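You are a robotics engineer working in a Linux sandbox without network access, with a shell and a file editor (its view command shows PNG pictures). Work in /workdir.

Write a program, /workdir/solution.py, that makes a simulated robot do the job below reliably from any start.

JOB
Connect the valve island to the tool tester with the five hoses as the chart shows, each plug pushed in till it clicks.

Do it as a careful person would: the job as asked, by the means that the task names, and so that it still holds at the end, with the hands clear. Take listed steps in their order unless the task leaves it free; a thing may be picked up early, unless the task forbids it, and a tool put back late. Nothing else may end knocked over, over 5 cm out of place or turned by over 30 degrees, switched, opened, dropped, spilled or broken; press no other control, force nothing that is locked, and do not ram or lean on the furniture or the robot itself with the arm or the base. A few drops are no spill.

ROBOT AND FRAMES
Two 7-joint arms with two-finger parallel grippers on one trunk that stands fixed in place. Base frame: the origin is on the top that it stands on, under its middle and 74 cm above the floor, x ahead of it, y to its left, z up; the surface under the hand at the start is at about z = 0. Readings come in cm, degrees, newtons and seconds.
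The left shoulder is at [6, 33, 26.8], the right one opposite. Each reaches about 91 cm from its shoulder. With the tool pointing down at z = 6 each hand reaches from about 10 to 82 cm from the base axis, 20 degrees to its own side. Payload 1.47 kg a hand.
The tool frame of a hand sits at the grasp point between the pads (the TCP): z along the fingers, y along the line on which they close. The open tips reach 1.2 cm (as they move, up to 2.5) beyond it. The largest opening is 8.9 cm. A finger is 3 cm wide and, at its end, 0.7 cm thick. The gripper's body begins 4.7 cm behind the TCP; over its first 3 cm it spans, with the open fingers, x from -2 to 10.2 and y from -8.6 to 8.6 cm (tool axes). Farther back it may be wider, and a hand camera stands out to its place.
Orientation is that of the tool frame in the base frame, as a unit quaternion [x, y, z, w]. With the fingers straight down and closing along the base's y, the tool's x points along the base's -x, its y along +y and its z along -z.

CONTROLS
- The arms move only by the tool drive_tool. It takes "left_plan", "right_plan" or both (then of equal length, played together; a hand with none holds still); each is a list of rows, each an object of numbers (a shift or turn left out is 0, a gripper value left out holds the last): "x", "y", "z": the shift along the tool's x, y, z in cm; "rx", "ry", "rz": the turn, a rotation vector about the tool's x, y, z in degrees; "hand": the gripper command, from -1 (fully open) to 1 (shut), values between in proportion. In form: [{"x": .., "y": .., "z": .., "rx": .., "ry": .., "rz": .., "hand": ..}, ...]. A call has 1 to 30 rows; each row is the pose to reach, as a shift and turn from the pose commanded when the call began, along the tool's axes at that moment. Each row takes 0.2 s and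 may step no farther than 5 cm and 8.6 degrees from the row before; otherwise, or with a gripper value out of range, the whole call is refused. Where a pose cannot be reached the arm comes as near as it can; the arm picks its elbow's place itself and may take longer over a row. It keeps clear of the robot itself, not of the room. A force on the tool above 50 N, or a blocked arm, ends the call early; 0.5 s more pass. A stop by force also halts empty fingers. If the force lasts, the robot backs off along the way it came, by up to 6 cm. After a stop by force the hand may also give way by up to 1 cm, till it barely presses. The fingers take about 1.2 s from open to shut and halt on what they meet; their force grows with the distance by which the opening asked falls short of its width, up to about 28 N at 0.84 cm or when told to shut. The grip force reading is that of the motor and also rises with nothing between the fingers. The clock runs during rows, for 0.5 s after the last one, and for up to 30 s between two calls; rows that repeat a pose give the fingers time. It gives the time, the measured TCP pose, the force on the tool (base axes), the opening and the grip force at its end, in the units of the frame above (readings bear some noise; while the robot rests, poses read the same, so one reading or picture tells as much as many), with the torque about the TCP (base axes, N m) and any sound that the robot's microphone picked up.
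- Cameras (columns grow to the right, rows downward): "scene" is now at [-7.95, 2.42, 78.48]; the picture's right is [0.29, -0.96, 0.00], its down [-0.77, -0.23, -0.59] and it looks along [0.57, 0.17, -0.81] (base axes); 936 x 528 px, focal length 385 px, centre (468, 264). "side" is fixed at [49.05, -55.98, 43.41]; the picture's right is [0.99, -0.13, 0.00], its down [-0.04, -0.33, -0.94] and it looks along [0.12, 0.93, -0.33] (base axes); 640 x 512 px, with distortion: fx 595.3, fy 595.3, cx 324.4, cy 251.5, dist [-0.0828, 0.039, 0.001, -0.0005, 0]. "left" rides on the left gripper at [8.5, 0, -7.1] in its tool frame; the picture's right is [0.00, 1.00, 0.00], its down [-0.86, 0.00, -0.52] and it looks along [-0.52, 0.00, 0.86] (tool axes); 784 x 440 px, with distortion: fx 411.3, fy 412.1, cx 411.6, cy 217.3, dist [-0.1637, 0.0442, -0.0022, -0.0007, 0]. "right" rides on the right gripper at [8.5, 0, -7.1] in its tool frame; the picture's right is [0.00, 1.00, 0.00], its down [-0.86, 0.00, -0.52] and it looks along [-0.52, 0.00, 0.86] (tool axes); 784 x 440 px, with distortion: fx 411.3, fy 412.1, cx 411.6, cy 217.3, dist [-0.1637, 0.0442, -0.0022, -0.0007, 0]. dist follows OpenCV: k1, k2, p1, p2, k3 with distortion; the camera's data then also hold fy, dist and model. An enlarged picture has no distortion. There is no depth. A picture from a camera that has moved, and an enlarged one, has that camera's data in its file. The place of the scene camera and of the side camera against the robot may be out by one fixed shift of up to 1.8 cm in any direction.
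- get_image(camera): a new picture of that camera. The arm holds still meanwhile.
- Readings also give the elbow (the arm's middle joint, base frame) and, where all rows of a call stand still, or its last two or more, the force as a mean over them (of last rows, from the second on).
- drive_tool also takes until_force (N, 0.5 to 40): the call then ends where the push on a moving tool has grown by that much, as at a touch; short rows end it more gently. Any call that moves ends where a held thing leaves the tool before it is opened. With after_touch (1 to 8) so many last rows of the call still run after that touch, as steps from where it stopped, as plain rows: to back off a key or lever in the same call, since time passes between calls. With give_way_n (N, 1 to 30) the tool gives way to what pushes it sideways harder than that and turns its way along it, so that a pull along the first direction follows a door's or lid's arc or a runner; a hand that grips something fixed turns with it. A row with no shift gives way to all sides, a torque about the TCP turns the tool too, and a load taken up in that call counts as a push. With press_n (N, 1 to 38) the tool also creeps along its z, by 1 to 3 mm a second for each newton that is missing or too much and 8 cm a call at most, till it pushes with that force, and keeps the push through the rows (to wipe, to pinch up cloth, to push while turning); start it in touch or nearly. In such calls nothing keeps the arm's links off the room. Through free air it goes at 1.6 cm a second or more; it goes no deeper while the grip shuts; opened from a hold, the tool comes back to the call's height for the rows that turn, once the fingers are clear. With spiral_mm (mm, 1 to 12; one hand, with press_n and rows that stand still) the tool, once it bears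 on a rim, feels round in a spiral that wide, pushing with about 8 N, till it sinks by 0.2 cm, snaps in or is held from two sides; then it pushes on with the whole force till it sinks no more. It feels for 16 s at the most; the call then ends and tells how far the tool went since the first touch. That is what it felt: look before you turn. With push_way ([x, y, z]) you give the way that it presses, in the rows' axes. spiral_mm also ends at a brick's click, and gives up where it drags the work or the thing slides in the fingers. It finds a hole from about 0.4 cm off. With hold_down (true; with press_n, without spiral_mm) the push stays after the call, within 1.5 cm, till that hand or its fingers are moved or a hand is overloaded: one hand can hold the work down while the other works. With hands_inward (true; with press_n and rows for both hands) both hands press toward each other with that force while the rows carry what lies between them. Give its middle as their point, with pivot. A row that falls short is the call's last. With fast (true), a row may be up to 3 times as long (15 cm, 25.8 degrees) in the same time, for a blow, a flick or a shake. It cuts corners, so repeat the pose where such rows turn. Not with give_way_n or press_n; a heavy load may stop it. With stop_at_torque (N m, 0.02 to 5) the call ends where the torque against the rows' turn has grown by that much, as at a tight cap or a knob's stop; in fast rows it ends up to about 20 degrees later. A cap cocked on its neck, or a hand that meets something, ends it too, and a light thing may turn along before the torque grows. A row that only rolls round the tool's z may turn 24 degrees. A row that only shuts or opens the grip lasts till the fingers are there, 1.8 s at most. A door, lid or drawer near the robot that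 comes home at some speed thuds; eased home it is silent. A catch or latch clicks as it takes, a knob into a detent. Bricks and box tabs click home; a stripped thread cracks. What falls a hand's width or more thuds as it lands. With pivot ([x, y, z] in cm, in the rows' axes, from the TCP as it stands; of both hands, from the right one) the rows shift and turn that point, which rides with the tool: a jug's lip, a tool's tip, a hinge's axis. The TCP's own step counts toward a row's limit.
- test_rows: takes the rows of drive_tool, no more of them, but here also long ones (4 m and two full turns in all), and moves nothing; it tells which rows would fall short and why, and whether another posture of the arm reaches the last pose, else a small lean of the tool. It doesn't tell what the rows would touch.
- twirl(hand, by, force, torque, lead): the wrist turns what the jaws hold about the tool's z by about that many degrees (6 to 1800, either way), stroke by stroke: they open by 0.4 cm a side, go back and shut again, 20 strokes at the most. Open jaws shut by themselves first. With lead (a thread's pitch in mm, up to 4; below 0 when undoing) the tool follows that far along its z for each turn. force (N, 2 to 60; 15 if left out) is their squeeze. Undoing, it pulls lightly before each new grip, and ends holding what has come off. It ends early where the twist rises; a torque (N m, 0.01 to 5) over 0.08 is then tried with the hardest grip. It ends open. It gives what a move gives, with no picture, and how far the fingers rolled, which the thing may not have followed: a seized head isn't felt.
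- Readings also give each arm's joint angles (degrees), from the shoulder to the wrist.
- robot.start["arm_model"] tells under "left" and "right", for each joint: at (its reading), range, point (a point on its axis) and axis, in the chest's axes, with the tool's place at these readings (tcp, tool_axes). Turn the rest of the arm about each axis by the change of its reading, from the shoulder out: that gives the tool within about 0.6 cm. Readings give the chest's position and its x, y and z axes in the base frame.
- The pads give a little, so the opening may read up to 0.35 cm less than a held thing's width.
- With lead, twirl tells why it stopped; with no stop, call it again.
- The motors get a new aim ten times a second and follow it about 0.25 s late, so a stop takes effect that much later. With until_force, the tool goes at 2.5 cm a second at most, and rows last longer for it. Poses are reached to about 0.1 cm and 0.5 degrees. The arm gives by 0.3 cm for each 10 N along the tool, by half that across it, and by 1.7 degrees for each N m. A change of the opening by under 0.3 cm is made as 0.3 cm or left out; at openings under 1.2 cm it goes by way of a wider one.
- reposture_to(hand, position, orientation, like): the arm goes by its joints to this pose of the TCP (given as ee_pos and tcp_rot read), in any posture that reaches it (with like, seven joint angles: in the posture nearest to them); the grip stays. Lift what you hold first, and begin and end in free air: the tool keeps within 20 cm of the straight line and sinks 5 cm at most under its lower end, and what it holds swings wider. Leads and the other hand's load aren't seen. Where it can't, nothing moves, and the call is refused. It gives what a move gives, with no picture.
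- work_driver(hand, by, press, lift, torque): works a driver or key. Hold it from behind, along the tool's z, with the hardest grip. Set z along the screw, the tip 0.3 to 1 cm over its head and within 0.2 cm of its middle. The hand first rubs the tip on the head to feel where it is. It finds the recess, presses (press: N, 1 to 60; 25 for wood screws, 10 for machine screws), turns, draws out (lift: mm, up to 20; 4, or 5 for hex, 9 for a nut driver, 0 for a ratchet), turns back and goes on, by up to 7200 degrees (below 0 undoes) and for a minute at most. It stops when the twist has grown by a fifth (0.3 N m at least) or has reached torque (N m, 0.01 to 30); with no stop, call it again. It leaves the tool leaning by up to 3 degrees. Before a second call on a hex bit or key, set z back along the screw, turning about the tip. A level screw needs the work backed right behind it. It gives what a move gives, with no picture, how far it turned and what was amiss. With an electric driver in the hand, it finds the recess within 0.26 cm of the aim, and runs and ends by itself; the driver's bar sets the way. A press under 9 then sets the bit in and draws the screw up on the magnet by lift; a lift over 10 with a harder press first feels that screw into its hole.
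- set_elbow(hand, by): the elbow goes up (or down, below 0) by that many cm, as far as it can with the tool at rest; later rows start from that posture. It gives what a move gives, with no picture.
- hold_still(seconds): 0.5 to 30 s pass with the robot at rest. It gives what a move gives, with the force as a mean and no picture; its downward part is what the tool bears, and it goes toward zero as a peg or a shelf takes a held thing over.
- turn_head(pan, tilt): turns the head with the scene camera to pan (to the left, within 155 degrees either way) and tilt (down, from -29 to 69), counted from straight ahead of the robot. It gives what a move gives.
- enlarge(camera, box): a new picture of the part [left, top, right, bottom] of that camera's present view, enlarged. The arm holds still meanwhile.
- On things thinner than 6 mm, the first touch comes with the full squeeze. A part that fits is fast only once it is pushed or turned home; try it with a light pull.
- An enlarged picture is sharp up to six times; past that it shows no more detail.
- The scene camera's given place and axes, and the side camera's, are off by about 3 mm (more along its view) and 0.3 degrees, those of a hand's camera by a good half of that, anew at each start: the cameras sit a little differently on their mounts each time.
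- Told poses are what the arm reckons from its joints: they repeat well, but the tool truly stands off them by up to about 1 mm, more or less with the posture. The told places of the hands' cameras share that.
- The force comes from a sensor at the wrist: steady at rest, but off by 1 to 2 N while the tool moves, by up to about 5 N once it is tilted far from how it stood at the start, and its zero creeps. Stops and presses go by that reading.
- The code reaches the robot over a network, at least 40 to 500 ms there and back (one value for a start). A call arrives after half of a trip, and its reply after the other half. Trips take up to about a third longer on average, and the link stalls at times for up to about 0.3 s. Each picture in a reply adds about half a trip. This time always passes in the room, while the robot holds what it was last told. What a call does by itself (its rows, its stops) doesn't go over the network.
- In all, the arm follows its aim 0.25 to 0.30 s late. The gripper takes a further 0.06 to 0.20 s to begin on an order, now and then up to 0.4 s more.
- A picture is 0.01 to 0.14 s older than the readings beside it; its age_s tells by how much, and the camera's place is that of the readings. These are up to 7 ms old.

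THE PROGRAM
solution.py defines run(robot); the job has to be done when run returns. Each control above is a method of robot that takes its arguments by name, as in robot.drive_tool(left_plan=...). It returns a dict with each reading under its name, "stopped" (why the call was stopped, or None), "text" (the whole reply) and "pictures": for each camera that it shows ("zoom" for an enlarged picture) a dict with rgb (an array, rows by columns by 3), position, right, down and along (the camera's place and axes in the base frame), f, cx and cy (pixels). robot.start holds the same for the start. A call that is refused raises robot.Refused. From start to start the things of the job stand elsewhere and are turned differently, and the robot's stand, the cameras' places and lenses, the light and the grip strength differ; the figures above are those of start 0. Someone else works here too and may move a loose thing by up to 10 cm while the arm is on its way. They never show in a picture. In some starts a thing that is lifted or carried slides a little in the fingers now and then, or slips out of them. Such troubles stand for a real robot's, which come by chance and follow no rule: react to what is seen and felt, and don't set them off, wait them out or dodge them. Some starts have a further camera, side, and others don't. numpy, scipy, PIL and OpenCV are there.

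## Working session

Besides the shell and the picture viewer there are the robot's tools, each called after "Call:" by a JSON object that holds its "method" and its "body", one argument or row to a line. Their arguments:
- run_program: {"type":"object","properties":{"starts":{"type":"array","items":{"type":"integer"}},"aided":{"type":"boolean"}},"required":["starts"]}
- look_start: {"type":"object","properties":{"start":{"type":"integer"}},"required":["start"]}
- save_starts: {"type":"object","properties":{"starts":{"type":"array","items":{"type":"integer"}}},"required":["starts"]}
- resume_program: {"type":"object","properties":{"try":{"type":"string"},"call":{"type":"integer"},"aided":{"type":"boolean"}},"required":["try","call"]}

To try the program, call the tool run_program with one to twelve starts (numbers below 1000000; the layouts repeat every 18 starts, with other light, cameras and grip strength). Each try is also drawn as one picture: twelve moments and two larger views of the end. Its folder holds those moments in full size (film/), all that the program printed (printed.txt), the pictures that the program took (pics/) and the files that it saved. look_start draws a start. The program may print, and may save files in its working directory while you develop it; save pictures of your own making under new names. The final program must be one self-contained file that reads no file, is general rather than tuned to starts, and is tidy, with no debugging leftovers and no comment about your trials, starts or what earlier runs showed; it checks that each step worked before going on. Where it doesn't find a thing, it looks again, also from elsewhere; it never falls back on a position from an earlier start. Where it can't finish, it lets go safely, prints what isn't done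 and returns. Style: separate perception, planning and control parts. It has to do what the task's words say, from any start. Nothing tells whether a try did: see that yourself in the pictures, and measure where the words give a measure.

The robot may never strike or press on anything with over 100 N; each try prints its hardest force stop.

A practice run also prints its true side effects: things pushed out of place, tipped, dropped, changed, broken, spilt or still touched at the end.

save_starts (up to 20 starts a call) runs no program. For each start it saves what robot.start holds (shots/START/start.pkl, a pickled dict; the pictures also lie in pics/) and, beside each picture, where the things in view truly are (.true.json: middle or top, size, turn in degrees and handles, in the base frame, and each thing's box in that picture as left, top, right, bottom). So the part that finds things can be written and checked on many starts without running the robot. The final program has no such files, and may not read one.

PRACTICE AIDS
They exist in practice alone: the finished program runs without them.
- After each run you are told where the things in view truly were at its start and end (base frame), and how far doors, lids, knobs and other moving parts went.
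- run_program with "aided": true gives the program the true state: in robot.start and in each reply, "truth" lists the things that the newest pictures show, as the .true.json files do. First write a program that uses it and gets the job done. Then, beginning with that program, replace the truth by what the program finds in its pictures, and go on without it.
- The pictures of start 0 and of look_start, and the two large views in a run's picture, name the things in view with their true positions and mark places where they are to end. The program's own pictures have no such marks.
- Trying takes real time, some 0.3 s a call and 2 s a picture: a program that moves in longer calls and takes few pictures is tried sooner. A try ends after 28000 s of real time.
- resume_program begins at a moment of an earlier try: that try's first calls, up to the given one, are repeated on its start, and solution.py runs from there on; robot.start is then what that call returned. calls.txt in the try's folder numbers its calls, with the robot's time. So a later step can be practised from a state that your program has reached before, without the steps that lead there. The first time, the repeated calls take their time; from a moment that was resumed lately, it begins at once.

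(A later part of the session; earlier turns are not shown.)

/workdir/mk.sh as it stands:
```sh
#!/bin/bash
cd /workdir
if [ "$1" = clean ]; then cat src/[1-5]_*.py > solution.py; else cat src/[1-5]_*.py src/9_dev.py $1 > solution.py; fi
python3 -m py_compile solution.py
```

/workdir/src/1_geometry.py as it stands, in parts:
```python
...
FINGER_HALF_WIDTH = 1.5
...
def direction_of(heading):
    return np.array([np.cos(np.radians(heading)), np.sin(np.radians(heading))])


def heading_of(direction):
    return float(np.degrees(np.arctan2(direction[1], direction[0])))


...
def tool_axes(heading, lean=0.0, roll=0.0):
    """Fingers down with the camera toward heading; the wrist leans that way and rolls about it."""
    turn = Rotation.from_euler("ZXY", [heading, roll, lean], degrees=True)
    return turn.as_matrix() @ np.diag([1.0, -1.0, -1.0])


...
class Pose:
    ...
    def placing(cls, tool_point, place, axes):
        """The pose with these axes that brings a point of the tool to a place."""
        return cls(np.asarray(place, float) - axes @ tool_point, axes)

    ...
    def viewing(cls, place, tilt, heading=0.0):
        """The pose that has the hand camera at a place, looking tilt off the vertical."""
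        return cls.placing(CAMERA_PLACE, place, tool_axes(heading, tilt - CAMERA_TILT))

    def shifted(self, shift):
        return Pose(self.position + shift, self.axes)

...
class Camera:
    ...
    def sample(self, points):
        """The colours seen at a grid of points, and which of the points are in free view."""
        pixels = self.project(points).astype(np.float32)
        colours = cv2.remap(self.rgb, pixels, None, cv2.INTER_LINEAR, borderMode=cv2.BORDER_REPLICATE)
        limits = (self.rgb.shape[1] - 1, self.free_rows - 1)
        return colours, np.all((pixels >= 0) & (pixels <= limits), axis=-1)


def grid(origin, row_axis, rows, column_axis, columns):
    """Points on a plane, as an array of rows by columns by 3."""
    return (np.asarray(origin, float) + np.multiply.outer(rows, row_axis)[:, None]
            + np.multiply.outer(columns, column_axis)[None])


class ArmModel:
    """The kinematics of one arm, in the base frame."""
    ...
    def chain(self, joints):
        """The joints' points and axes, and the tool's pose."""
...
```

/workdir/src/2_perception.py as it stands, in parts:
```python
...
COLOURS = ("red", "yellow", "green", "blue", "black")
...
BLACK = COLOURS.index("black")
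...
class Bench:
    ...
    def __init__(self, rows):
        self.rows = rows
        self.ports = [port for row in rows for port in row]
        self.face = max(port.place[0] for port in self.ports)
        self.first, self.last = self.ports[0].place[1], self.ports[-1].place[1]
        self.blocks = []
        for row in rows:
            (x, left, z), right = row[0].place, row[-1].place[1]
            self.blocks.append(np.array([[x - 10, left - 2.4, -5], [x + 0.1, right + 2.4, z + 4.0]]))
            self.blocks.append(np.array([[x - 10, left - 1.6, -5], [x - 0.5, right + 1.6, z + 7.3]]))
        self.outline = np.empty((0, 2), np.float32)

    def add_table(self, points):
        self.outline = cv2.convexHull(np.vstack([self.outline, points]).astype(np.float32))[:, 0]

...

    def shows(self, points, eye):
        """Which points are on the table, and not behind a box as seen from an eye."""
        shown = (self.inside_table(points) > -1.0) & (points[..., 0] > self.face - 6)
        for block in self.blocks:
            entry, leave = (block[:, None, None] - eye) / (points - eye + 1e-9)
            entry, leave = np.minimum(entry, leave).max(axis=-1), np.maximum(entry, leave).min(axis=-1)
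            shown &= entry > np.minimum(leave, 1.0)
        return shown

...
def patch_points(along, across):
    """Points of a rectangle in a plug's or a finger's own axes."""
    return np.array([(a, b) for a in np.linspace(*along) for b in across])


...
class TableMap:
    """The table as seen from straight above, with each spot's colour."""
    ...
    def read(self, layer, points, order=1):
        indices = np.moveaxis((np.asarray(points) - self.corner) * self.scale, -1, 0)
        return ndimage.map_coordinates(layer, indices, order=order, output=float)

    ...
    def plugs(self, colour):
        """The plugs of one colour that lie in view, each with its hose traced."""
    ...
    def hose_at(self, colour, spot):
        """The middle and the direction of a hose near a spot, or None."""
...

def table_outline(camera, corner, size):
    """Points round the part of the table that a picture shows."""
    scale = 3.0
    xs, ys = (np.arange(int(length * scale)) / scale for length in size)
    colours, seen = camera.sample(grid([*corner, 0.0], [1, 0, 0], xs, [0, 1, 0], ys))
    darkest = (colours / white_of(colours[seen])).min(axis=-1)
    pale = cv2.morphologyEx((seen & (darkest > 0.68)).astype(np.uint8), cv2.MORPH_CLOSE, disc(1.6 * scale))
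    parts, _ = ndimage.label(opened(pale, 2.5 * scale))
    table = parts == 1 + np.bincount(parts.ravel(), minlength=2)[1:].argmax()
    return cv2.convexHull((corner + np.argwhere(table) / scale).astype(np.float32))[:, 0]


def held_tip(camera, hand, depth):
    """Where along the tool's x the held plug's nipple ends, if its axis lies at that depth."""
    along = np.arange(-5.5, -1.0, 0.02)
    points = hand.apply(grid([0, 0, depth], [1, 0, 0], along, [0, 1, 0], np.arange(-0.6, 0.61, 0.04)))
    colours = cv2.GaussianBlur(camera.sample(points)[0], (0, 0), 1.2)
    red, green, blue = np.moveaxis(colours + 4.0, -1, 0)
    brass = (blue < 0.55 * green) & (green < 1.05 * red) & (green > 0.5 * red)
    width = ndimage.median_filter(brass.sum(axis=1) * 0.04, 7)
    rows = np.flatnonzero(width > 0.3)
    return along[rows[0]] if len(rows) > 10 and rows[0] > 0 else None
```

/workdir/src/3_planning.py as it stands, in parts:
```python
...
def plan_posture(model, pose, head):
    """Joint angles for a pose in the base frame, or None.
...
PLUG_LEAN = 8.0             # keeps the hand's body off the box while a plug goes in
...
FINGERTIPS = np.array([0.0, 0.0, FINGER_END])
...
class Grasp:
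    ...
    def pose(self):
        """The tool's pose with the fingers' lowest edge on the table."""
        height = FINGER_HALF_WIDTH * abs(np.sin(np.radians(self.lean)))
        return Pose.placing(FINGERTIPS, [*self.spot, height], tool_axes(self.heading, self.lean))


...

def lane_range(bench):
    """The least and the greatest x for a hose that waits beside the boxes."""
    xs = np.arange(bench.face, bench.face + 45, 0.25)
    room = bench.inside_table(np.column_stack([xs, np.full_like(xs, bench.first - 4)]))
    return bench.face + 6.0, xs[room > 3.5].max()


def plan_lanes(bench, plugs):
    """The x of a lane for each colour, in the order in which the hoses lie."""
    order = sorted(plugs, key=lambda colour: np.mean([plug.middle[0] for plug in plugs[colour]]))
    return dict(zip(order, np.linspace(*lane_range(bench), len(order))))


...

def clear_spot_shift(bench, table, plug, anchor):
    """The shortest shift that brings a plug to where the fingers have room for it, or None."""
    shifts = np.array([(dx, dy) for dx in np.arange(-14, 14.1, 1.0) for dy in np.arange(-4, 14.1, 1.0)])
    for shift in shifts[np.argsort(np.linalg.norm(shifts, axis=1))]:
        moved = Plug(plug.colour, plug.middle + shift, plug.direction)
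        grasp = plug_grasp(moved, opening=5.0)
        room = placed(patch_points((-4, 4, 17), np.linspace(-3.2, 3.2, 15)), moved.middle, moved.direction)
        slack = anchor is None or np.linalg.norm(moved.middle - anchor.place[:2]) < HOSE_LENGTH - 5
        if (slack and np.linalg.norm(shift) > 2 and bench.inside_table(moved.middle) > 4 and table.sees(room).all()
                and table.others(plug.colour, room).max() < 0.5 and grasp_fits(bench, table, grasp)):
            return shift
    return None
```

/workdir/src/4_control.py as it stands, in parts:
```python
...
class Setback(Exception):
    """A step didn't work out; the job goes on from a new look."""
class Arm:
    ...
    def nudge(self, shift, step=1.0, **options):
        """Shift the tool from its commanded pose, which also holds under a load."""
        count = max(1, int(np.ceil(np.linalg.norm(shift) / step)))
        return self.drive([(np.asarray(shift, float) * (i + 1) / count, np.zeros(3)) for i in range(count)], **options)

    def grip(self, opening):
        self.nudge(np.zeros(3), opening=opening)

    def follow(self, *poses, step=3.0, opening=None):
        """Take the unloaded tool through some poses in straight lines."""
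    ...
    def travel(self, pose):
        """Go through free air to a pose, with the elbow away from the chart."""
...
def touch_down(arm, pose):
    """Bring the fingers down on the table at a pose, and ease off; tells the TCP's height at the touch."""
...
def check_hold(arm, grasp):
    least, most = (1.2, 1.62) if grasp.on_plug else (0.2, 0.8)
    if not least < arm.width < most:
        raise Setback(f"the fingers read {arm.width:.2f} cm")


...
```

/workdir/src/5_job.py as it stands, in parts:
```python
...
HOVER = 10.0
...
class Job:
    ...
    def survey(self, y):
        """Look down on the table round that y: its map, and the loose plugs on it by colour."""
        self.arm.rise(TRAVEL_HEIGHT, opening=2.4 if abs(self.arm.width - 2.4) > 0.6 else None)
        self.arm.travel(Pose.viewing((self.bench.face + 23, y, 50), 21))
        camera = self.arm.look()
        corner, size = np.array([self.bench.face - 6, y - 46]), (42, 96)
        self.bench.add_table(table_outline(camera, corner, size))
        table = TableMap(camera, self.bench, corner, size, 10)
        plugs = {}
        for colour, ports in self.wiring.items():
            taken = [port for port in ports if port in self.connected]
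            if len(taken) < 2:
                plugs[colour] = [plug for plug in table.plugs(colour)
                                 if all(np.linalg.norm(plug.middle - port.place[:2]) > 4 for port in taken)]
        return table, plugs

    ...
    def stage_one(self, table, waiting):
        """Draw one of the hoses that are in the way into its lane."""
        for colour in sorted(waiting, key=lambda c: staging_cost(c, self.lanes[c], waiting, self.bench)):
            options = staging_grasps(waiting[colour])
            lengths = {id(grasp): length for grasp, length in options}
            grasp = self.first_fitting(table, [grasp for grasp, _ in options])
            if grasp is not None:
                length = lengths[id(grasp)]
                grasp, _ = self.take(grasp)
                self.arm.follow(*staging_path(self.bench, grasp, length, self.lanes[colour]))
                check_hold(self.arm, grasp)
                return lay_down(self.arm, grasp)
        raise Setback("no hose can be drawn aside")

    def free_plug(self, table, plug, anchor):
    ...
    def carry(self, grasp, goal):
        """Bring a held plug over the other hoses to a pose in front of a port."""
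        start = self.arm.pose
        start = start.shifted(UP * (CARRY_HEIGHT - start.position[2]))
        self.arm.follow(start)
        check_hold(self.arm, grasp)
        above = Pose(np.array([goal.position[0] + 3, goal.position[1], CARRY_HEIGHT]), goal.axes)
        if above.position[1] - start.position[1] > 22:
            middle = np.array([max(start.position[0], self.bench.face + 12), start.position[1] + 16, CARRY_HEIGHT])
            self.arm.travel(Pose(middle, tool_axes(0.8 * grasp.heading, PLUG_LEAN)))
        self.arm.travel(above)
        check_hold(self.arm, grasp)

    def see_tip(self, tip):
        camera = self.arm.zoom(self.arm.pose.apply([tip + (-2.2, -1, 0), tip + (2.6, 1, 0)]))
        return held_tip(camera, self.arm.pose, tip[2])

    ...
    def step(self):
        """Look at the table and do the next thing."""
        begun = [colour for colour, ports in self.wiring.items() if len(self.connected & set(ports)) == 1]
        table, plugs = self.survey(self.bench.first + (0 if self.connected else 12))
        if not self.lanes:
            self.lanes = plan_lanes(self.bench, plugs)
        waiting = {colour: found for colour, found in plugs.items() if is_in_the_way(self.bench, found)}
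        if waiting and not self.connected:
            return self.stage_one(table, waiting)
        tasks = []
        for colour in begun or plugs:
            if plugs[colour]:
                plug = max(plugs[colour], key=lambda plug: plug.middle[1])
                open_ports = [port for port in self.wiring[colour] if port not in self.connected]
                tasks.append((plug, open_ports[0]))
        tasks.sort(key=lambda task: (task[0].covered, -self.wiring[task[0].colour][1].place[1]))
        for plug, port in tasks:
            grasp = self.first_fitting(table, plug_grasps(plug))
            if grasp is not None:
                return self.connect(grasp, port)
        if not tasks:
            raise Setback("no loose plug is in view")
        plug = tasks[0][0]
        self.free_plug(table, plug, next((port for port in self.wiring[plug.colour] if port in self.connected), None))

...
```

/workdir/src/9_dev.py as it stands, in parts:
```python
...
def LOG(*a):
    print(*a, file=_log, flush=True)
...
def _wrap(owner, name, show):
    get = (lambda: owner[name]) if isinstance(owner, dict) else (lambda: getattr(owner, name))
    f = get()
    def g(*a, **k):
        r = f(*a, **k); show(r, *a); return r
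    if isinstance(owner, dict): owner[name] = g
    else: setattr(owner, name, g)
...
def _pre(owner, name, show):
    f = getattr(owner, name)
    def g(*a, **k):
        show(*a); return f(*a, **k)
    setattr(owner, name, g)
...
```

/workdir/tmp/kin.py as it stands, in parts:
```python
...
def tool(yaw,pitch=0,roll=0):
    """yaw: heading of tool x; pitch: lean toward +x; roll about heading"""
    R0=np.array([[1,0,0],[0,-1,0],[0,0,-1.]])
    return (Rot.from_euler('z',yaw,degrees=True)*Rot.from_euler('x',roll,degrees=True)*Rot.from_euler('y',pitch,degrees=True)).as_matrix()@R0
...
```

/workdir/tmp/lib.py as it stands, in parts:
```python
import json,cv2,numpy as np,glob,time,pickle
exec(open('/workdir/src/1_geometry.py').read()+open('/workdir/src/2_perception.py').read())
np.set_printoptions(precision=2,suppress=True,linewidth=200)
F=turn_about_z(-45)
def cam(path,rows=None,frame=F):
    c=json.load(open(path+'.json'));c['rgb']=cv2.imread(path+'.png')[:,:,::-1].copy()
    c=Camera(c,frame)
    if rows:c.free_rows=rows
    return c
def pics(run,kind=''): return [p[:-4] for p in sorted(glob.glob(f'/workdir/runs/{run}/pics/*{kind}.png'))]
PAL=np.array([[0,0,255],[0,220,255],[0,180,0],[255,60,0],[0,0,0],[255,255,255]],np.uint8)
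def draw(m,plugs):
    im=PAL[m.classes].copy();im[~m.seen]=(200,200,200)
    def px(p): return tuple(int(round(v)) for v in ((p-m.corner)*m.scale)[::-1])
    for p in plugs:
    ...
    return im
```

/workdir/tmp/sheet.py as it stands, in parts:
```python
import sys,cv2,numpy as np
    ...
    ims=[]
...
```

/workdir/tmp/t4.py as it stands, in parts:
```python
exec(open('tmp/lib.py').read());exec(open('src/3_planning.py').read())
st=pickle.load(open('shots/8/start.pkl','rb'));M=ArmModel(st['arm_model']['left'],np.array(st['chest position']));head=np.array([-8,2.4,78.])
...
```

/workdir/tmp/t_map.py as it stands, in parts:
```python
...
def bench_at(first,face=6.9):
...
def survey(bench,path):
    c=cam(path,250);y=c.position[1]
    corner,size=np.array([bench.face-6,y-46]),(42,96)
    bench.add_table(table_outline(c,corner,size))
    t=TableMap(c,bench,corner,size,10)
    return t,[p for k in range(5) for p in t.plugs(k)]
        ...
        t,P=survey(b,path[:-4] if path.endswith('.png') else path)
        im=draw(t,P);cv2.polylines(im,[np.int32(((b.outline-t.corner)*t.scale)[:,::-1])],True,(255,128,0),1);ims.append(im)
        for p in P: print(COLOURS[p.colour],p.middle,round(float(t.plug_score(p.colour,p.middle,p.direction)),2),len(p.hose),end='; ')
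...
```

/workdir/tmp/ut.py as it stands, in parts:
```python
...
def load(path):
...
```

View /workdir/tmp/s.jpg

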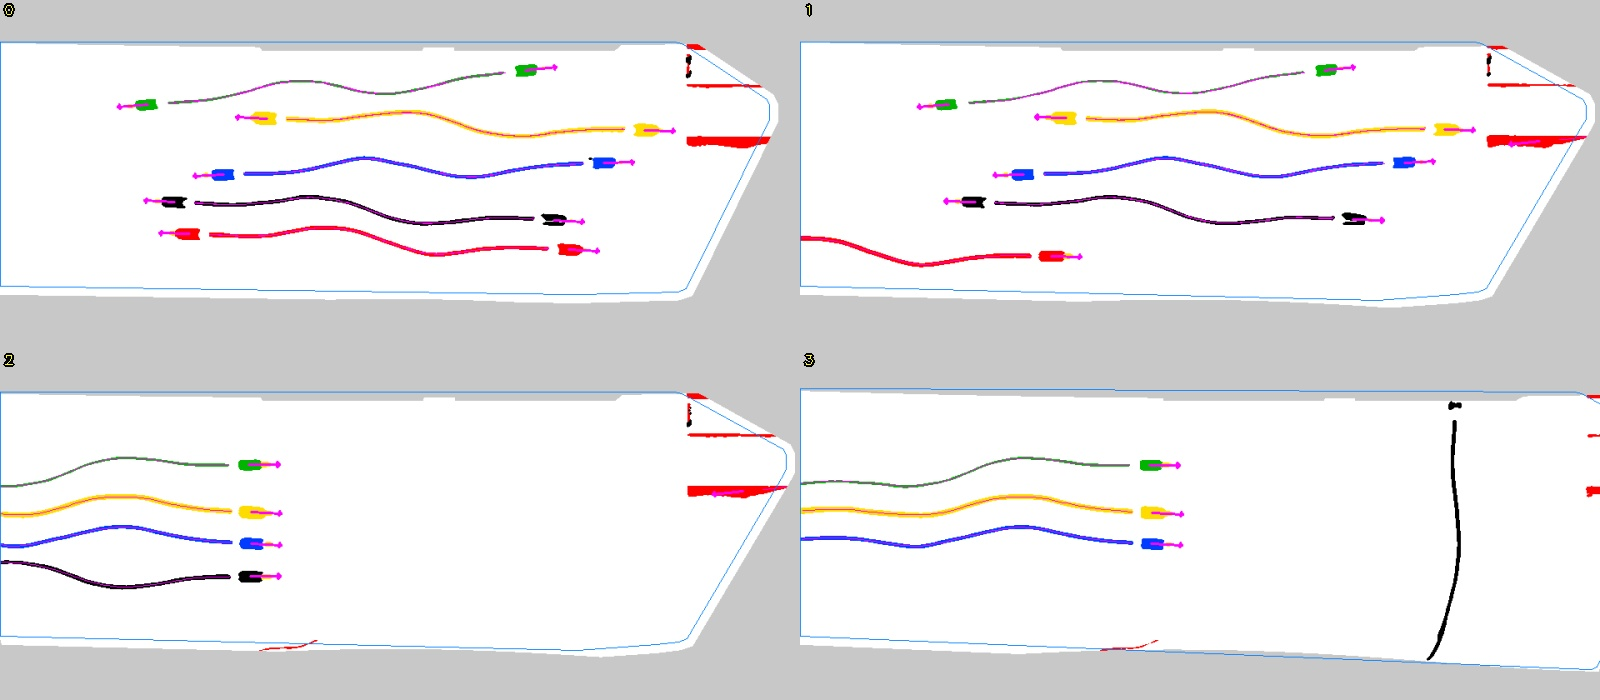

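```bash
cd /workdir && python3 - <<'E'
import re
def sub(p,a,b):
    s=open(p).read(); assert s.count(a)==1,(p,a,s.count(a)); open(p,'w').write(s.replace(a,b))
def cut(p,a,z,b):
    s=open(p).read(); i=s.index(a); j=s.index(z,i); open(p,'w').write(s[:i]+b+s[j:])
P='src/2_perception.py'
cut(P,"        self.outline = np.empty","    def shows(",'''        self.front = self.end = np.inf      # the table's edges in x and in y

    def inside_table(self, points):
        """How far points lie within the table's edges."""
        return ((self.front, self.end) - np.asarray(points)[..., :2]).min(axis=-1)

''')
sub(P,"(self.inside_table(points) > -1.0)","(self.inside_table(points) > -0.5)")
cut(P,"def table_outline","def held_tip",'''def table_edge(camera, origin, outward, along):
    """How far outward from an origin the table ends: where the colour of a strip changes for good."""
    distances = np.arange(0.0, 40.0, 0.2)
    colours, seen = camera.sample(grid(origin, outward, distances, along, np.arange(0.0, 20.0, 0.5)))
    count = np.argmin(np.r_[seen.all(axis=1), False])
    if count < 20:
        return np.inf
    profile = ndimage.median_filter(np.log(np.median(colours[:count], axis=1) + 10), (15, 1), mode="nearest")
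    change = np.linalg.norm(profile[6:] - profile[:-6], axis=1)
    sharp = np.flatnonzero(change > max(0.15, 0.4 * change.max()))
    return distances[sharp[0] + 5] if len(sharp) else np.inf


def table_edges(camera, bench):
    """The x of the table's front edge and the y of its end beyond the boxes."""
    x, y = bench.face + 4, bench.last - 6
    return (x + table_edge(camera, [x, bench.first - 15, 0], [1, 0, 0], [0, 1, 0]),
            y + table_edge(camera, [x, y, 0], [0, 1, 0], [1, 0, 0]))


''')
P='src/3_planning.py'
cut(P,"def lane_range","def plan_lanes",'''def lane_range(bench):
    """The least and the greatest x for a hose that waits beside the boxes."""
    return bench.face + 5.5, min(bench.front - 8.0, bench.face + 24)


''')
sub(P,"def clear_spot_shift",'''def sweep_path(bench, table, plug):
    """The shut fingers' way that sweeps a hose off the boxes, or None."""
    axes, low_edge = tool_axes(0.0, 20.0), FINGERTIPS + (FINGER_HALF_WIDTH, 0, 0)
    room = patch_points((0.5, 3.8, 12), np.linspace(-1.0, 1.0, 7))
    choices = []
    for index, (x, y) in enumerate(plug.hose):
        free = table.read(table.things, room + (bench.face, y)).max() < 0.5
        if free and bench.face + 4.0 < x < bench.face + 9 and y < bench.last - 4:
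            choices.append((0.01 * index - min(x, bench.face + 5.0), y))
    if not choices:
        return None
    return [Pose.placing(low_edge, [bench.face + out, min(choices)[1], 0], axes) for out in (3.3, 11.0)]


def carry_path(bench, start, goal):
    """The way from a lifted plug to above a port; a trailing hose is kept off the table's edge."""
    above = Pose(np.array([goal.position[0] + 3, goal.position[1], start.position[2]]), goal.axes)
    heading, path = heading_of(start.axes[:, 0]), []
    if abs(heading + 90) < 45:
        first, last = start.position[1] + 12, above.position[1] - 7
        for y in np.linspace(first, last, max(int((last - first) / 20) + 2, 0)):
            path.append(Pose(np.array([bench.face + 11, y, start.position[2]]), tool_axes(-85.0, PLUG_LEAN)))
    return path + [above]


def clear_spot_shift''')
P='src/5_job.py'
sub(P,"        self.bench.add_table(table_outline(camera, corner, size))\n","""        if np.isinf(self.bench.front):
            self.bench.front, self.bench.end = table_edges(camera, self.bench)
""")
sub(P,"""        raise Setback("no hose can be drawn aside")
""","""        for plugs in waiting.values():
            path = sweep_path(self.bench, table, min(plugs, key=lambda plug: plug.middle[1]))
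            if path is not None:
                return self.sweep(*path)
        raise Setback("no hose can be drawn aside")

    def sweep(self, start, end):
        \"\"\"Push a hose over the table with the shut fingers.\"\"\"
        self.arm.grip(0.0)
        self.arm.travel(start.shifted((3, 0, HOVER + 2)))
        self.arm.follow(start.shifted((1.5, 0, 5)))
        touch_down(self.arm, start)
        self.arm.nudge(end.position - start.position, until_force=10.0)
""")
cut(P,"        above = Pose(np.array([goal","    def see_tip",'''        for pose in carry_path(self.bench, start, goal):
            self.arm.travel(pose)
            check_hold(self.arm, grasp)

''')
sub(P,"(task[0].covered, -self.wiring[task[0].colour][1].place[1])","(task[0].covered, -task[0].middle[0])")
s=open('tmp/t_map.py').read()
s=s.replace("    bench.add_table(table_outline(c,corner,size))\n","    if np.isinf(bench.front): bench.front,bench.end=table_edges(c,bench);print('edges',bench.front,bench.end)\n").replace("cv2.polylines(im,[np.int32(((b.outline-t.corner)*t.scale)[:,::-1])],True,(255,128,0),1);","")
open('tmp/t_map.py','w').write(s)
E
cat >> src/9_dev.py <<'E'
_wrap(globals(), 'table_edges', lambda r, *a: LOG('   edges', r))
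_pre(Job, 'sweep', lambda j, a, b: LOG('## sweep', a.position, b.position))
E
./mk.sh && python3 - <<'E'
import sys; sys.argv=['x']
__name__='x'
exec(open('/workdir/tmp/t_map.py').read())
for run,first in (('011_start4',43.3),('011_start0',43.3),('008_start4',43.3),('008_start8',38.3),('008_start5',43.3),('008_start3',48.3),('008_start2',38.3)):
    out=[]
    for p in pics(run,'left'):
        c=cam(p,250)
        if c.position[2]>48 and c.position[0]>20: out.append(np.round(table_edges(c,bench_at(first)),1).tolist())
    print(run,out)
E
```

```text
011_start4 [[35.3, 91.9], [35.3, 91.9], [35.3, 91.9], [35.3, 91.9], [35.3, 91.9], [35.3, 91.9], [35.3, 91.9], [35.3, 91.9], [35.3, 91.9], [35.3, 91.9], [35.3, 91.9], [35.5, 92.1]]
011_start0 [[35.3, 91.7], [35.3, 91.7], [35.3, 91.7], [35.3, 91.7], [35.3, 91.9], [35.3, 91.7], [35.3, 91.9], [35.3, 91.7], [35.3, 91.9]]
008_start4 []
008_start8 []
008_start5 []
008_start3 []
008_start2 []
```

Call:
{"method": "run_program", "body": {
  "starts": [0,4]
}}

```text
start 0: the program ran to its end; ended at 136 s after 88 calls; force stops 0; side effects: none; picture: runs/012_start0/film.png
truly, at the start (base frame, cm): blue hose middle [48.4, 36.0, 0.4]; blue hose plug middle [32.3, 19.8, 0.7], turned 134.0 degrees; blue hose plug middle [65.0, 51.7, 0.7], turned 130.0 degrees; green hose middle [46.1, 23.0, 0.4]; green hose plug middle [33.9, 3.7, 0.7], turned 148.0 degrees; green hose plug middle [60.5, 40.8, 0.7], turned 135.0 degrees; red hose middle [64.4, 19.7, 0.4]; red hose plug middle [47.7, 4.1, 0.7], turned 133.0 degrees; red hose plug middle [81.3, 35.1, 0.7], turned 133.0 degrees; yellow hose middle [55.3, 23.1, 0.5]; yellow hose plug middle [42.5, 4.1, 0.7], turned 143.0 degrees; yellow hose plug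 middle [66.7, 42.8, 0.7], turned 151.0 degrees; black hose middle [60.4, 28.0, 0.4]; black hose plug middle [41.9, 14.6, 0.7], turned -55.0 degrees; black hose plug middle [77.8, 42.6, 0.7], turned -47.0 degrees; air line chart middle [30.6, 54.4, 16.8], turned 62.0 degrees
truly, at the end (base frame, cm): blue hose middle [48.4, 36.0, 0.4]; blue hose plug middle [32.3, 19.8, 0.7], turned 134.0 degrees; blue hose plug middle [65.0, 51.7, 0.7], turned 130.0 degrees; green hose middle [22.4, -2.6, 0.4]; green hose plug middle [6.3, -18.8, 0.7], turned 132.0 degrees; green hose plug middle [37.9, 14.1, 0.7], turned 140.0 degrees; red hose middle [30.6, -7.0, 0.4]; red hose plug middle [13.7, -22.4, 0.7], turned 132.0 degrees; red hose plug middle [47.5, 8.3, 0.7], turned 148.0 degrees; yellow hose middle [25.6, -1.4, 0.4]; yellow hose plug middle [9.7, -17.9, 0.7], turned -47.0 degrees; yellow hose plug middle [40.8, 15.7, 0.7], turned -42.0 degrees; black hose middle [28.4, -5.9, 0.4]; black hose plug middle [11.1, -20.8, 0.7], turned 61.0 degrees; black hose plug middle [45.1, 9.6, 0.7], turned -45.0 degrees

start 4: the program ran to its end; ended at 194 s after 116 calls; force stops 0; side effects: none; picture: runs/012_start4/film.png
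truly, at the start (base frame, cm): blue hose middle [56.3, 27.0, 0.4]; blue hose plug middle [40.7, 10.3, 0.7], turned 137.0 degrees; blue hose plug middle [71.9, 43.6, 0.7], turned 137.0 degrees; green hose middle [42.9, 27.4, 0.4]; green hose plug middle [28.4, 9.7, 0.7], turned -40.0 degrees; green hose plug middle [57.6, 44.9, 0.7], turned 140.0 degrees; red hose middle [59.6, 17.9, 0.4]; red hose plug middle [42.9, 2.3, 0.7], turned 133.0 degrees; red hose plug middle [76.4, 33.4, 0.7], turned 133.0 degrees; yellow hose middle [56.0, 34.3, 0.4]; yellow hose plug middle [39.5, 18.6, 0.7], turned -47.0 degrees; yellow hose plug middle [72.7, 49.9, 0.7], turned -47.0 degrees; black hose middle [55.7, 19.3, 0.4]; black hose plug middle [39.0, 3.8, 0.7], turned -47.0 degrees; black hose plug middle [72.7, 34.6, 0.7], turned 132.0 degrees; air line chart middle [30.2, 50.3, 16.8], turned 54.0 degrees
truly, at the end (base frame, cm): blue hose middle [27.0, -2.9, 0.4]; blue hose plug middle [10.2, -18.4, 0.7], turned 126.0 degrees; blue hose plug middle [43.1, 13.3, 0.7], turned -46.0 degrees; green hose middle [22.0, 1.7, 0.5]; green hose plug middle [6.8, -15.4, 0.8], turned -126.0 degrees; green hose plug middle [37.8, 18.1, 0.8], turned -10.0 degrees; red hose middle [31.0, -7.0, 0.4]; red hose plug middle [14.1, -22.5, 0.7], turned 132.0 degrees; red hose plug middle [47.8, 8.4, 0.7], turned 140.0 degrees; yellow hose middle [25.2, -1.0, 0.4]; yellow hose plug middle [8.5, -16.7, 0.7], turned -46.0 degrees; yellow hose plug middle [41.0, 15.5, 0.7], turned -43.0 degrees; black hose middle [55.7, 19.3, 0.4]; black hose plug middle [39.0, 3.8, 0.7], turned -47.0 degrees; black hose plug middle [72.7, 34.6, 0.7], turned 132.0 degrees
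```

```bash
cd /workdir && cat > tmp/g.sh <<'E'
#!/bin/bash
for r in "$@"; do echo "== $r"; grep -E '^##|^   (SETB|lanes|again|held|pushed|edges)|REFUS|Error' runs/$r/log.txt | cut -c1-140 | sed -E 's/(\.[0-9]{2})[0-9]{6,}/\1/g; s/np.float64//g' | awk '/^   (again|held|pushed)/{printf "%s",$0;next}{printf "\n%s",$0}'; echo; done
E
chmod +x tmp/g.sh; tmp/g.sh 012_start0 012_start4; ls runs/012_start0/pics/*left.png | tail -8 | xargs -n1 basename | tr '\n' ' ';  ls runs/012_start4/pics/*left.png | tail -12 | xargs -n1 basename | tr '\n' ' '
```

```text
== 012_start0

   edges ((35.25), (91.83))
   lanes {'blue': 12.4, 'green': 16.1, 'yellow': 19.8, 'black': 23.5, 'red': 27.3}
## take green [19.45 34.45] reach 10.7 h 108 open 2.0   again [-0.16 -0.24] dh 0.3
## take yellow [26.1  40.94] reach 10.7 h 103 open 2.0   again [-0.07 -0.21] dh -0.9
## take red [31.22 44.71] reach 10.7 h 92 open 2.0   again [-0.07 -0.18] dh -1.3
## take black [20.99 48.36] reach 40.3 h -94 open 2.0   again [-0.23  0.33] dh 1.3
   SETBACK no hose can be drawn aside
   SETBACK no hose can be drawn aside
   SETBACK no hose can be drawn aside
   SETBACK no hose can be drawn aside
== 012_start4

   edges ((35.43), (91.71))
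   lanes {'green': 12.5, 'yellow': 16.3, 'blue': 20.0, 'black': 23.7, 'red': 27.4}
## take yellow [15.33 49.12] reach 10.6 h 94 open 2.0   again [-0.5  -0.18] dh -1.2
## take red [29.12 40.14] reach 10.7 h 92 open 2.0   again [-0.24 -0.2 ] dh -1.0
## take green [12.65 35.17] reach 10.7 h 98 open 2.0   again [-0.37 -0.22] dh 1.9
## take blue [21.49 44.19] reach 10.7 h 96 open 2.0   again [-0.37 -0.22] dh -0.4
## take black [25.32 38.42] reach 10.6 h 92 open 2.0   again [-0.31 -0.22] dh -0.1
   SETBACK the fingers came down on something
## take black [25.39 38.35] reach 10.6 h 92 open 2.0   again [-0.37 -0.21] dh -0.6
   SETBACK the fingers came down on something
## take black [25.32 38.38] reach 10.7 h 92 open 2.0   again [-0.27 -0.2 ] dh 0.0
   SETBACK the fingers came down on something
## take black [25.32 38.42] reach 10.7 h 93 open 2.0   again [-0.28 -0.18] dh -0.7
   SETBACK the fingers came down on something
064_left.png 079_left.png 081_left.png 095_left.png 098_left.png 101_left.png 105_left.png 108_left.png 065_left.png 079_left.png 081_left.png 095_left.png 097_left.png 106_left.png 109_left.png 118_left.png 120_left.png 130_left.png 132_left.png 141_left.png 
```

```bash
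cd /workdir && grep -A8 '^## take black' runs/012_start4/log.txt | head -9 | cut -c1-250; grep -A3 'travel<survey' runs/012_start0/log.txt | tail -4| cut -c1-200; grep 'plugs' runs/012_start0/log.txt | sed -n '16,25p' | cut -c1-200; python3 tmp/t_map.py 43.3 runs/012_start0/pics/{079,108}_left >/dev/null; cp tmp/s.jpg tmp/a.jpg; python3 tmp/sheet.py tmp/b.jpg 2 800 runs/012_start0/pics/{079,108}_left.png runs/012_start4/pics/{095,097}_left.png; python3 -c "
import cv2,numpy as np
cv2.imwrite('tmp/s.jpg',np.vstack([cv2.imread('tmp/a.jpg'),cv2.imread('tmp/b.jpg')]))"
```

```text
## take black [25.32 38.42] reach 10.6 h 92 open 2.0
77 134.4 travel<look_again<g p [25.29 38.39 12.48] h92 F [-0.14 -0.14  0.2 ] w 1.95 q [109, 37, -84, 125, 44, 59, 46]
78 get_image look<look_again<g<take
   again [-0.31 -0.22] dh -0.1
79 135.8 follow<take<g p [25.01 38.28  9.99] h92 F [0.07 0.07 0.1 ] w 1.95 q [106, 37, -80, 126, 46, 56, 44]
80 137.1 follow<touch_down<take p [25.02 38.15  3.96] h92 F [-0.07  0.21  0.2 ] w 1.95 q [98, 41, -68, 127, 53, 49, 40]
81 138.9 nudge<touch_down<take p [25.04 38.16  3.06] h92 F [0.07 0.07 0.1 ] w 1.95 q  stopped in row 6 (left hand): the force on the tool changed by as much as was asked; the commanded pose now lies on the row's line, as far along as the tool got
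82 139.8 nudge<touch_down<take p [25.05 38.17  3.16] h92 F [0.21 0.07 0.1 ] w 1.95 q 
   SETBACK the fingers came down on something
87 135.9 travel<survey<work p [22.74 55.2  41.56] h-0 F [-0.14 -0.14 -0.4 ] w 2.37 q [79, 41, -109, 85, 50, 102, -65]
88 get_image look<survey<work<run
   plugs red [([27.83, 39.11], 88, 71, 0.0)]
   plugs yellow [([17.88, 39.56], 93, 71, 0.0), ([17.92, 35.63], -80, 11, 0.0)]
   plugs red [([27.83, 39.1], 88, 71, 0.0)]
   plugs yellow [([17.95, 39.58], 94, 71, 0.0), ([17.92, 35.73], -80, 11, 0.0)]
   plugs green [([17.04, 36.45], 95, 64, 0.0)]
   plugs blue [([8.98, 36.91], -92, 104, 0.0), ([9.56, 82.53], 86, 104, 0.0)]
   plugs black [([25.06, 85.15], 88, 104, 0.0)]
   plugs red [([27.83, 39.11], 88, 71, 0.0)]
   plugs yellow [([17.9, 39.58], 93, 71, 0.0), ([17.89, 35.7], -80, 11, 0.0)]
   plugs green [([17.04, 36.43], 95, 64, 0.0)]
   plugs blue [([8.98, 36.91], -92, 104, 0.0), ([9.56, 82.53], 86, 104, 0.0)]
   plugs black [([25.28, 38.27], 91, 69, 0.0)]
```

View /workdir/tmp/s.jpg

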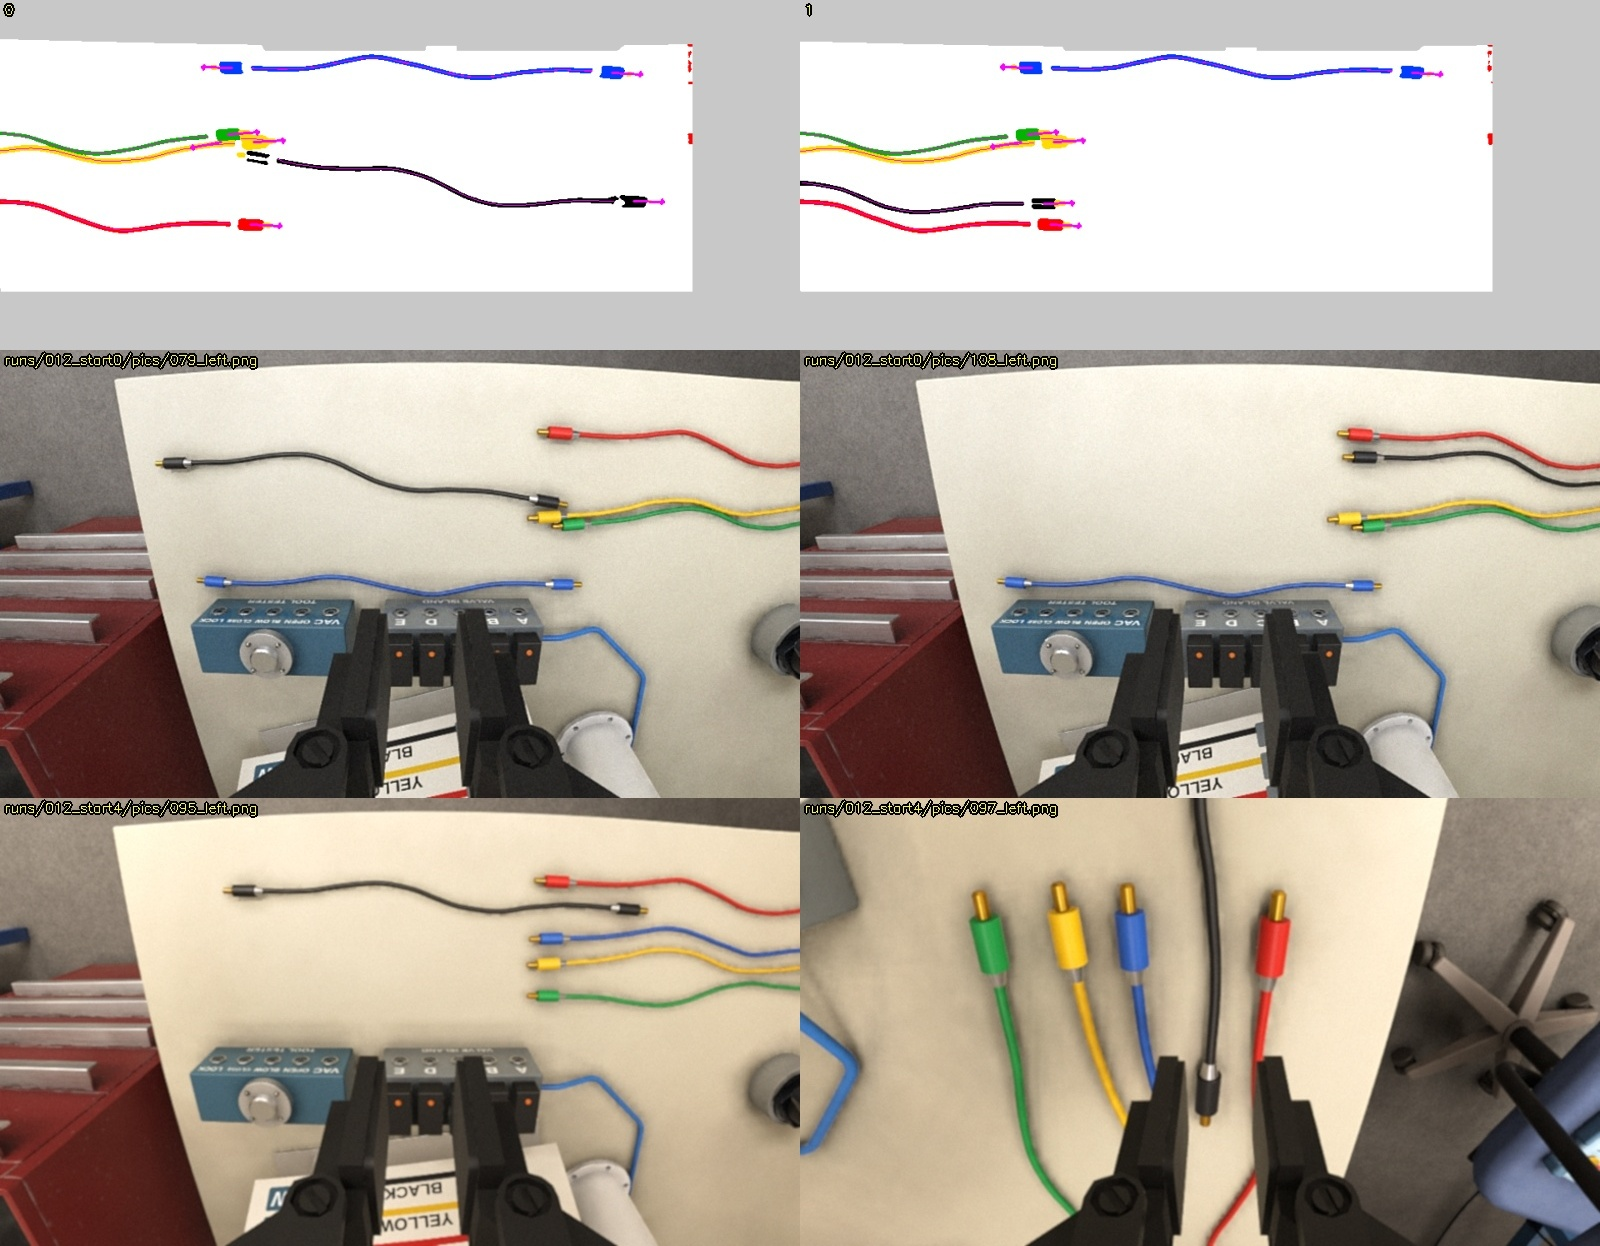

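```bash
cd /workdir && cat > tmp/t1.py <<'E'
__name__='x'
exec(open('/workdir/tmp/t_map.py').read())
exec(open('/workdir/src/3_planning.py').read())
b=bench_at(43.3);b.front,b.end=35.3,91.8
c=cam('runs/012_start4/pics/097_left',255)
t=TableMap(c,b,np.array([25.3,38.4])-9,(18,18),22)
for k in range(5): print([(COLOURS[k],p.middle,round(heading_of(p.direction))) for p in t.plugs(k)])
print(t.hose_at(BLACK,np.array([25.32,38.42])))
c=cam('runs/012_start0/pics/079_left',250)
col,_=c.sample(grid([19.4,40,0.72],[1,0,0],np.arange(-1.2,1.3,0.1),[0,1,0],np.arange(-.2,.3,.2)))
print((col.max(-1).mean(1)/205).round(2))
d=json.load(open('shots/8/pics/000_scene.true.json'))
print([t for t in d['things'] if 'chart' in t['name']])
st=pickle.load(open('shots/8/start.pkl','rb'));print(st['arm_model']['left']['range']);m=ArmModel(st['arm_model']['left'],np.array(st['chest position']));print(m.points@F,m.tool.position@F)
E
python3 tmp/t1.py
```

```text
[('red', array([27.71, 39.68]), 88)]
[('yellow', array([17.94, 39.87]), 94)]
[]
[('blue', array([21.07, 39.77]), 92)]
[]
(array([25.02, 38.25]), array([-0.04,  1.  ]))
[1.23 1.2  1.13 1.02 0.82 0.6  0.5  0.46 0.43 0.35 0.25 0.2  0.2  0.23 0.28 0.36 0.41 0.4  0.36 0.31 0.26 0.25 0.34 0.54 0.78]
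[{'name': 'air line chart', 'centre': [30.7, 46.8, 16.8], 'size': [42.0, 13.0, 33.6], 'yaw': 47.0, 'tilt': 0, 'foot_top_z': [0.0, 33.6], 'box': [251, 116, 405, 365]}]
[[-175.0, 175.0], [-116.0, 118.0], [-175.0, 175.0], [-3.0, 181.0], [-175.0, 175.0], [-95.0, 178.0], [-175.0, 175.0]]
[[-19.11  27.58  26.8 ]
 [-19.11  27.58  26.8 ]
 [-22.89  11.43  50.96]
 [-20.91  15.34  53.88]
 [ -6.92  46.11  63.38]
 [ -6.92  46.11  63.38]
 [ -3.96  53.1   53.68]] [-3.96 53.09 38.7 ]
```

```bash
cd /workdir && cat > tmp/t2.py <<'E'
__name__='x'
exec(open('/workdir/tmp/t_map.py').read())
exec(open('/workdir/src/3_planning.py').read())
def board(s):
    d=json.load(open(f'shots/{s}/pics/000_scene.true.json'))
    t=[t for t in d['things'] if 'chart' in t['name']][0]
    c=np.array(t['centre'])@F;u=np.r_[direction_of(t['yaw']+45),0];n=np.array([u[1],-u[0],0])
    return np.array([c+a*u+b*(np.array([0,0,16.8])-6.5*n) for a in np.linspace(-21,21,43) for b in np.linspace(-1,1,30)]),c,t['yaw']
def clear(s,pose,B):
    st=pickle.load(open(f'shots/{s}/start.pkl','rb'));m=ArmModel(st['arm_model']['left'],np.array(st['chest position']))
    q=plan_posture(m,Pose(F@pose.position,F@pose.axes),np.array(st['pictures']['scene']['position']))
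    if q is None: return None
    p=m.chain(q)[0][[1,3,5]]@F
    L=np.vstack([np.linspace(p[0],p[1],15)[3:],np.linspace(p[1],p[2],15)])
    return round(float(np.linalg.norm(L[:,None]-B,axis=-1).min()),1)
if __name__=='x':
  for s,first in ((8,38.3),(2,38.3),(11,38.3),(10,38.3),(4,43.3),(1,43.3),(3,48.3)):
    B,c,yaw=board(s);last=first+37.4
    print(s,c,yaw,'shoulder',round(float(np.linalg.norm(B-[-19.1,27.6,26.8],axis=1).min()),1),
      'insert last',clear(s,Pose(np.array([9.4,last,6.2]),tool_axes(0,8)),B),
      'carry',clear(s,Pose(np.array([18,last-7,10]),tool_axes(-85,8)),B),
      'survey',clear(s,Pose.viewing((30,first+12,50),21),B),
      'search',clear(s,Pose.viewing((22,72,24),42),B),clear(s,Pose.viewing((29,72,19),62),B),
      'chart',clear(s,Pose.viewing((21,first+8.7,36),70,-10),B),
      'far',[clear(s,Pose(np.array([10,last+dy,z]),tool_axes(-90,8)),B) for dy in (5,9) for z in (2.7,12.7)],
      'inner',clear(s,Pose(np.array([10,first-4.5,2.7]),tool_axes(-90,8)),B),clear(s,Pose(np.array([10,first-42,2.7]),tool_axes(90,0)),B),clear(s,Pose(np.array([14,first-42,2.7]),tool_axes(90,0)),B))
E
python3 tmp/t2.py
```

```text
8 [-11.38  54.8   16.8 ] 47.0 shoulder 7.4 insert last 5.1 carry 6.8 survey 8.2 search 5.8 4.5 chart 8.8 far [2.7, 3.7, 2.0, 3.0] inner 9.6 None 6.3
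2 [-12.3   56.99  16.8 ] 45.0 shoulder 8.8 insert last 7.9 carry 9.6 survey 10.8 search 8.5 7.2 chart 11.4 far [5.4, 6.5, 4.7, 5.7] inner 11.8 None 9.0
11 [-19.16  57.91  16.8 ] 48.0 shoulder 9.5 insert last 11.9 carry 13.1 survey 13.7 search 12.3 11.3 chart 14.2 far [9.5, 10.2, 8.9, 9.7] inner 13.6 None 12.6
10 [-12.23  59.47  16.8 ] 41.0 shoulder 11.3 insert last 11.0 carry 12.7 survey 13.9 search 11.6 10.3 chart 14.5 far [8.5, 9.6, 7.7, 8.8] inner 15.5 None 12.1
4 [-14.21  56.92  16.8 ] 54.0 shoulder 8.9 insert last 5.8 carry 7.7 survey 9.1 search 7.5 6.2 chart 9.9 far [3.7, 4.1, 2.8, 3.1] inner 10.9 7.1 8.5
1 [-14.35  61.87  16.8 ] 56.0 shoulder 13.6 insert last 10.1 carry 12.3 survey 13.9 search 12.2 10.7 chart 14.7 far [7.2, 7.7, 5.8, 6.2] inner 15.8 11.8 13.3
3 [-16.33  65.97  16.8 ] 41.0 shoulder 17.8 insert last 16.1 carry 18.3 survey 19.8 search 19.1 17.8 chart 20.7 far [14.0, 14.5, 12.5, 13.0] inner 21.6 19.1 20.0
```

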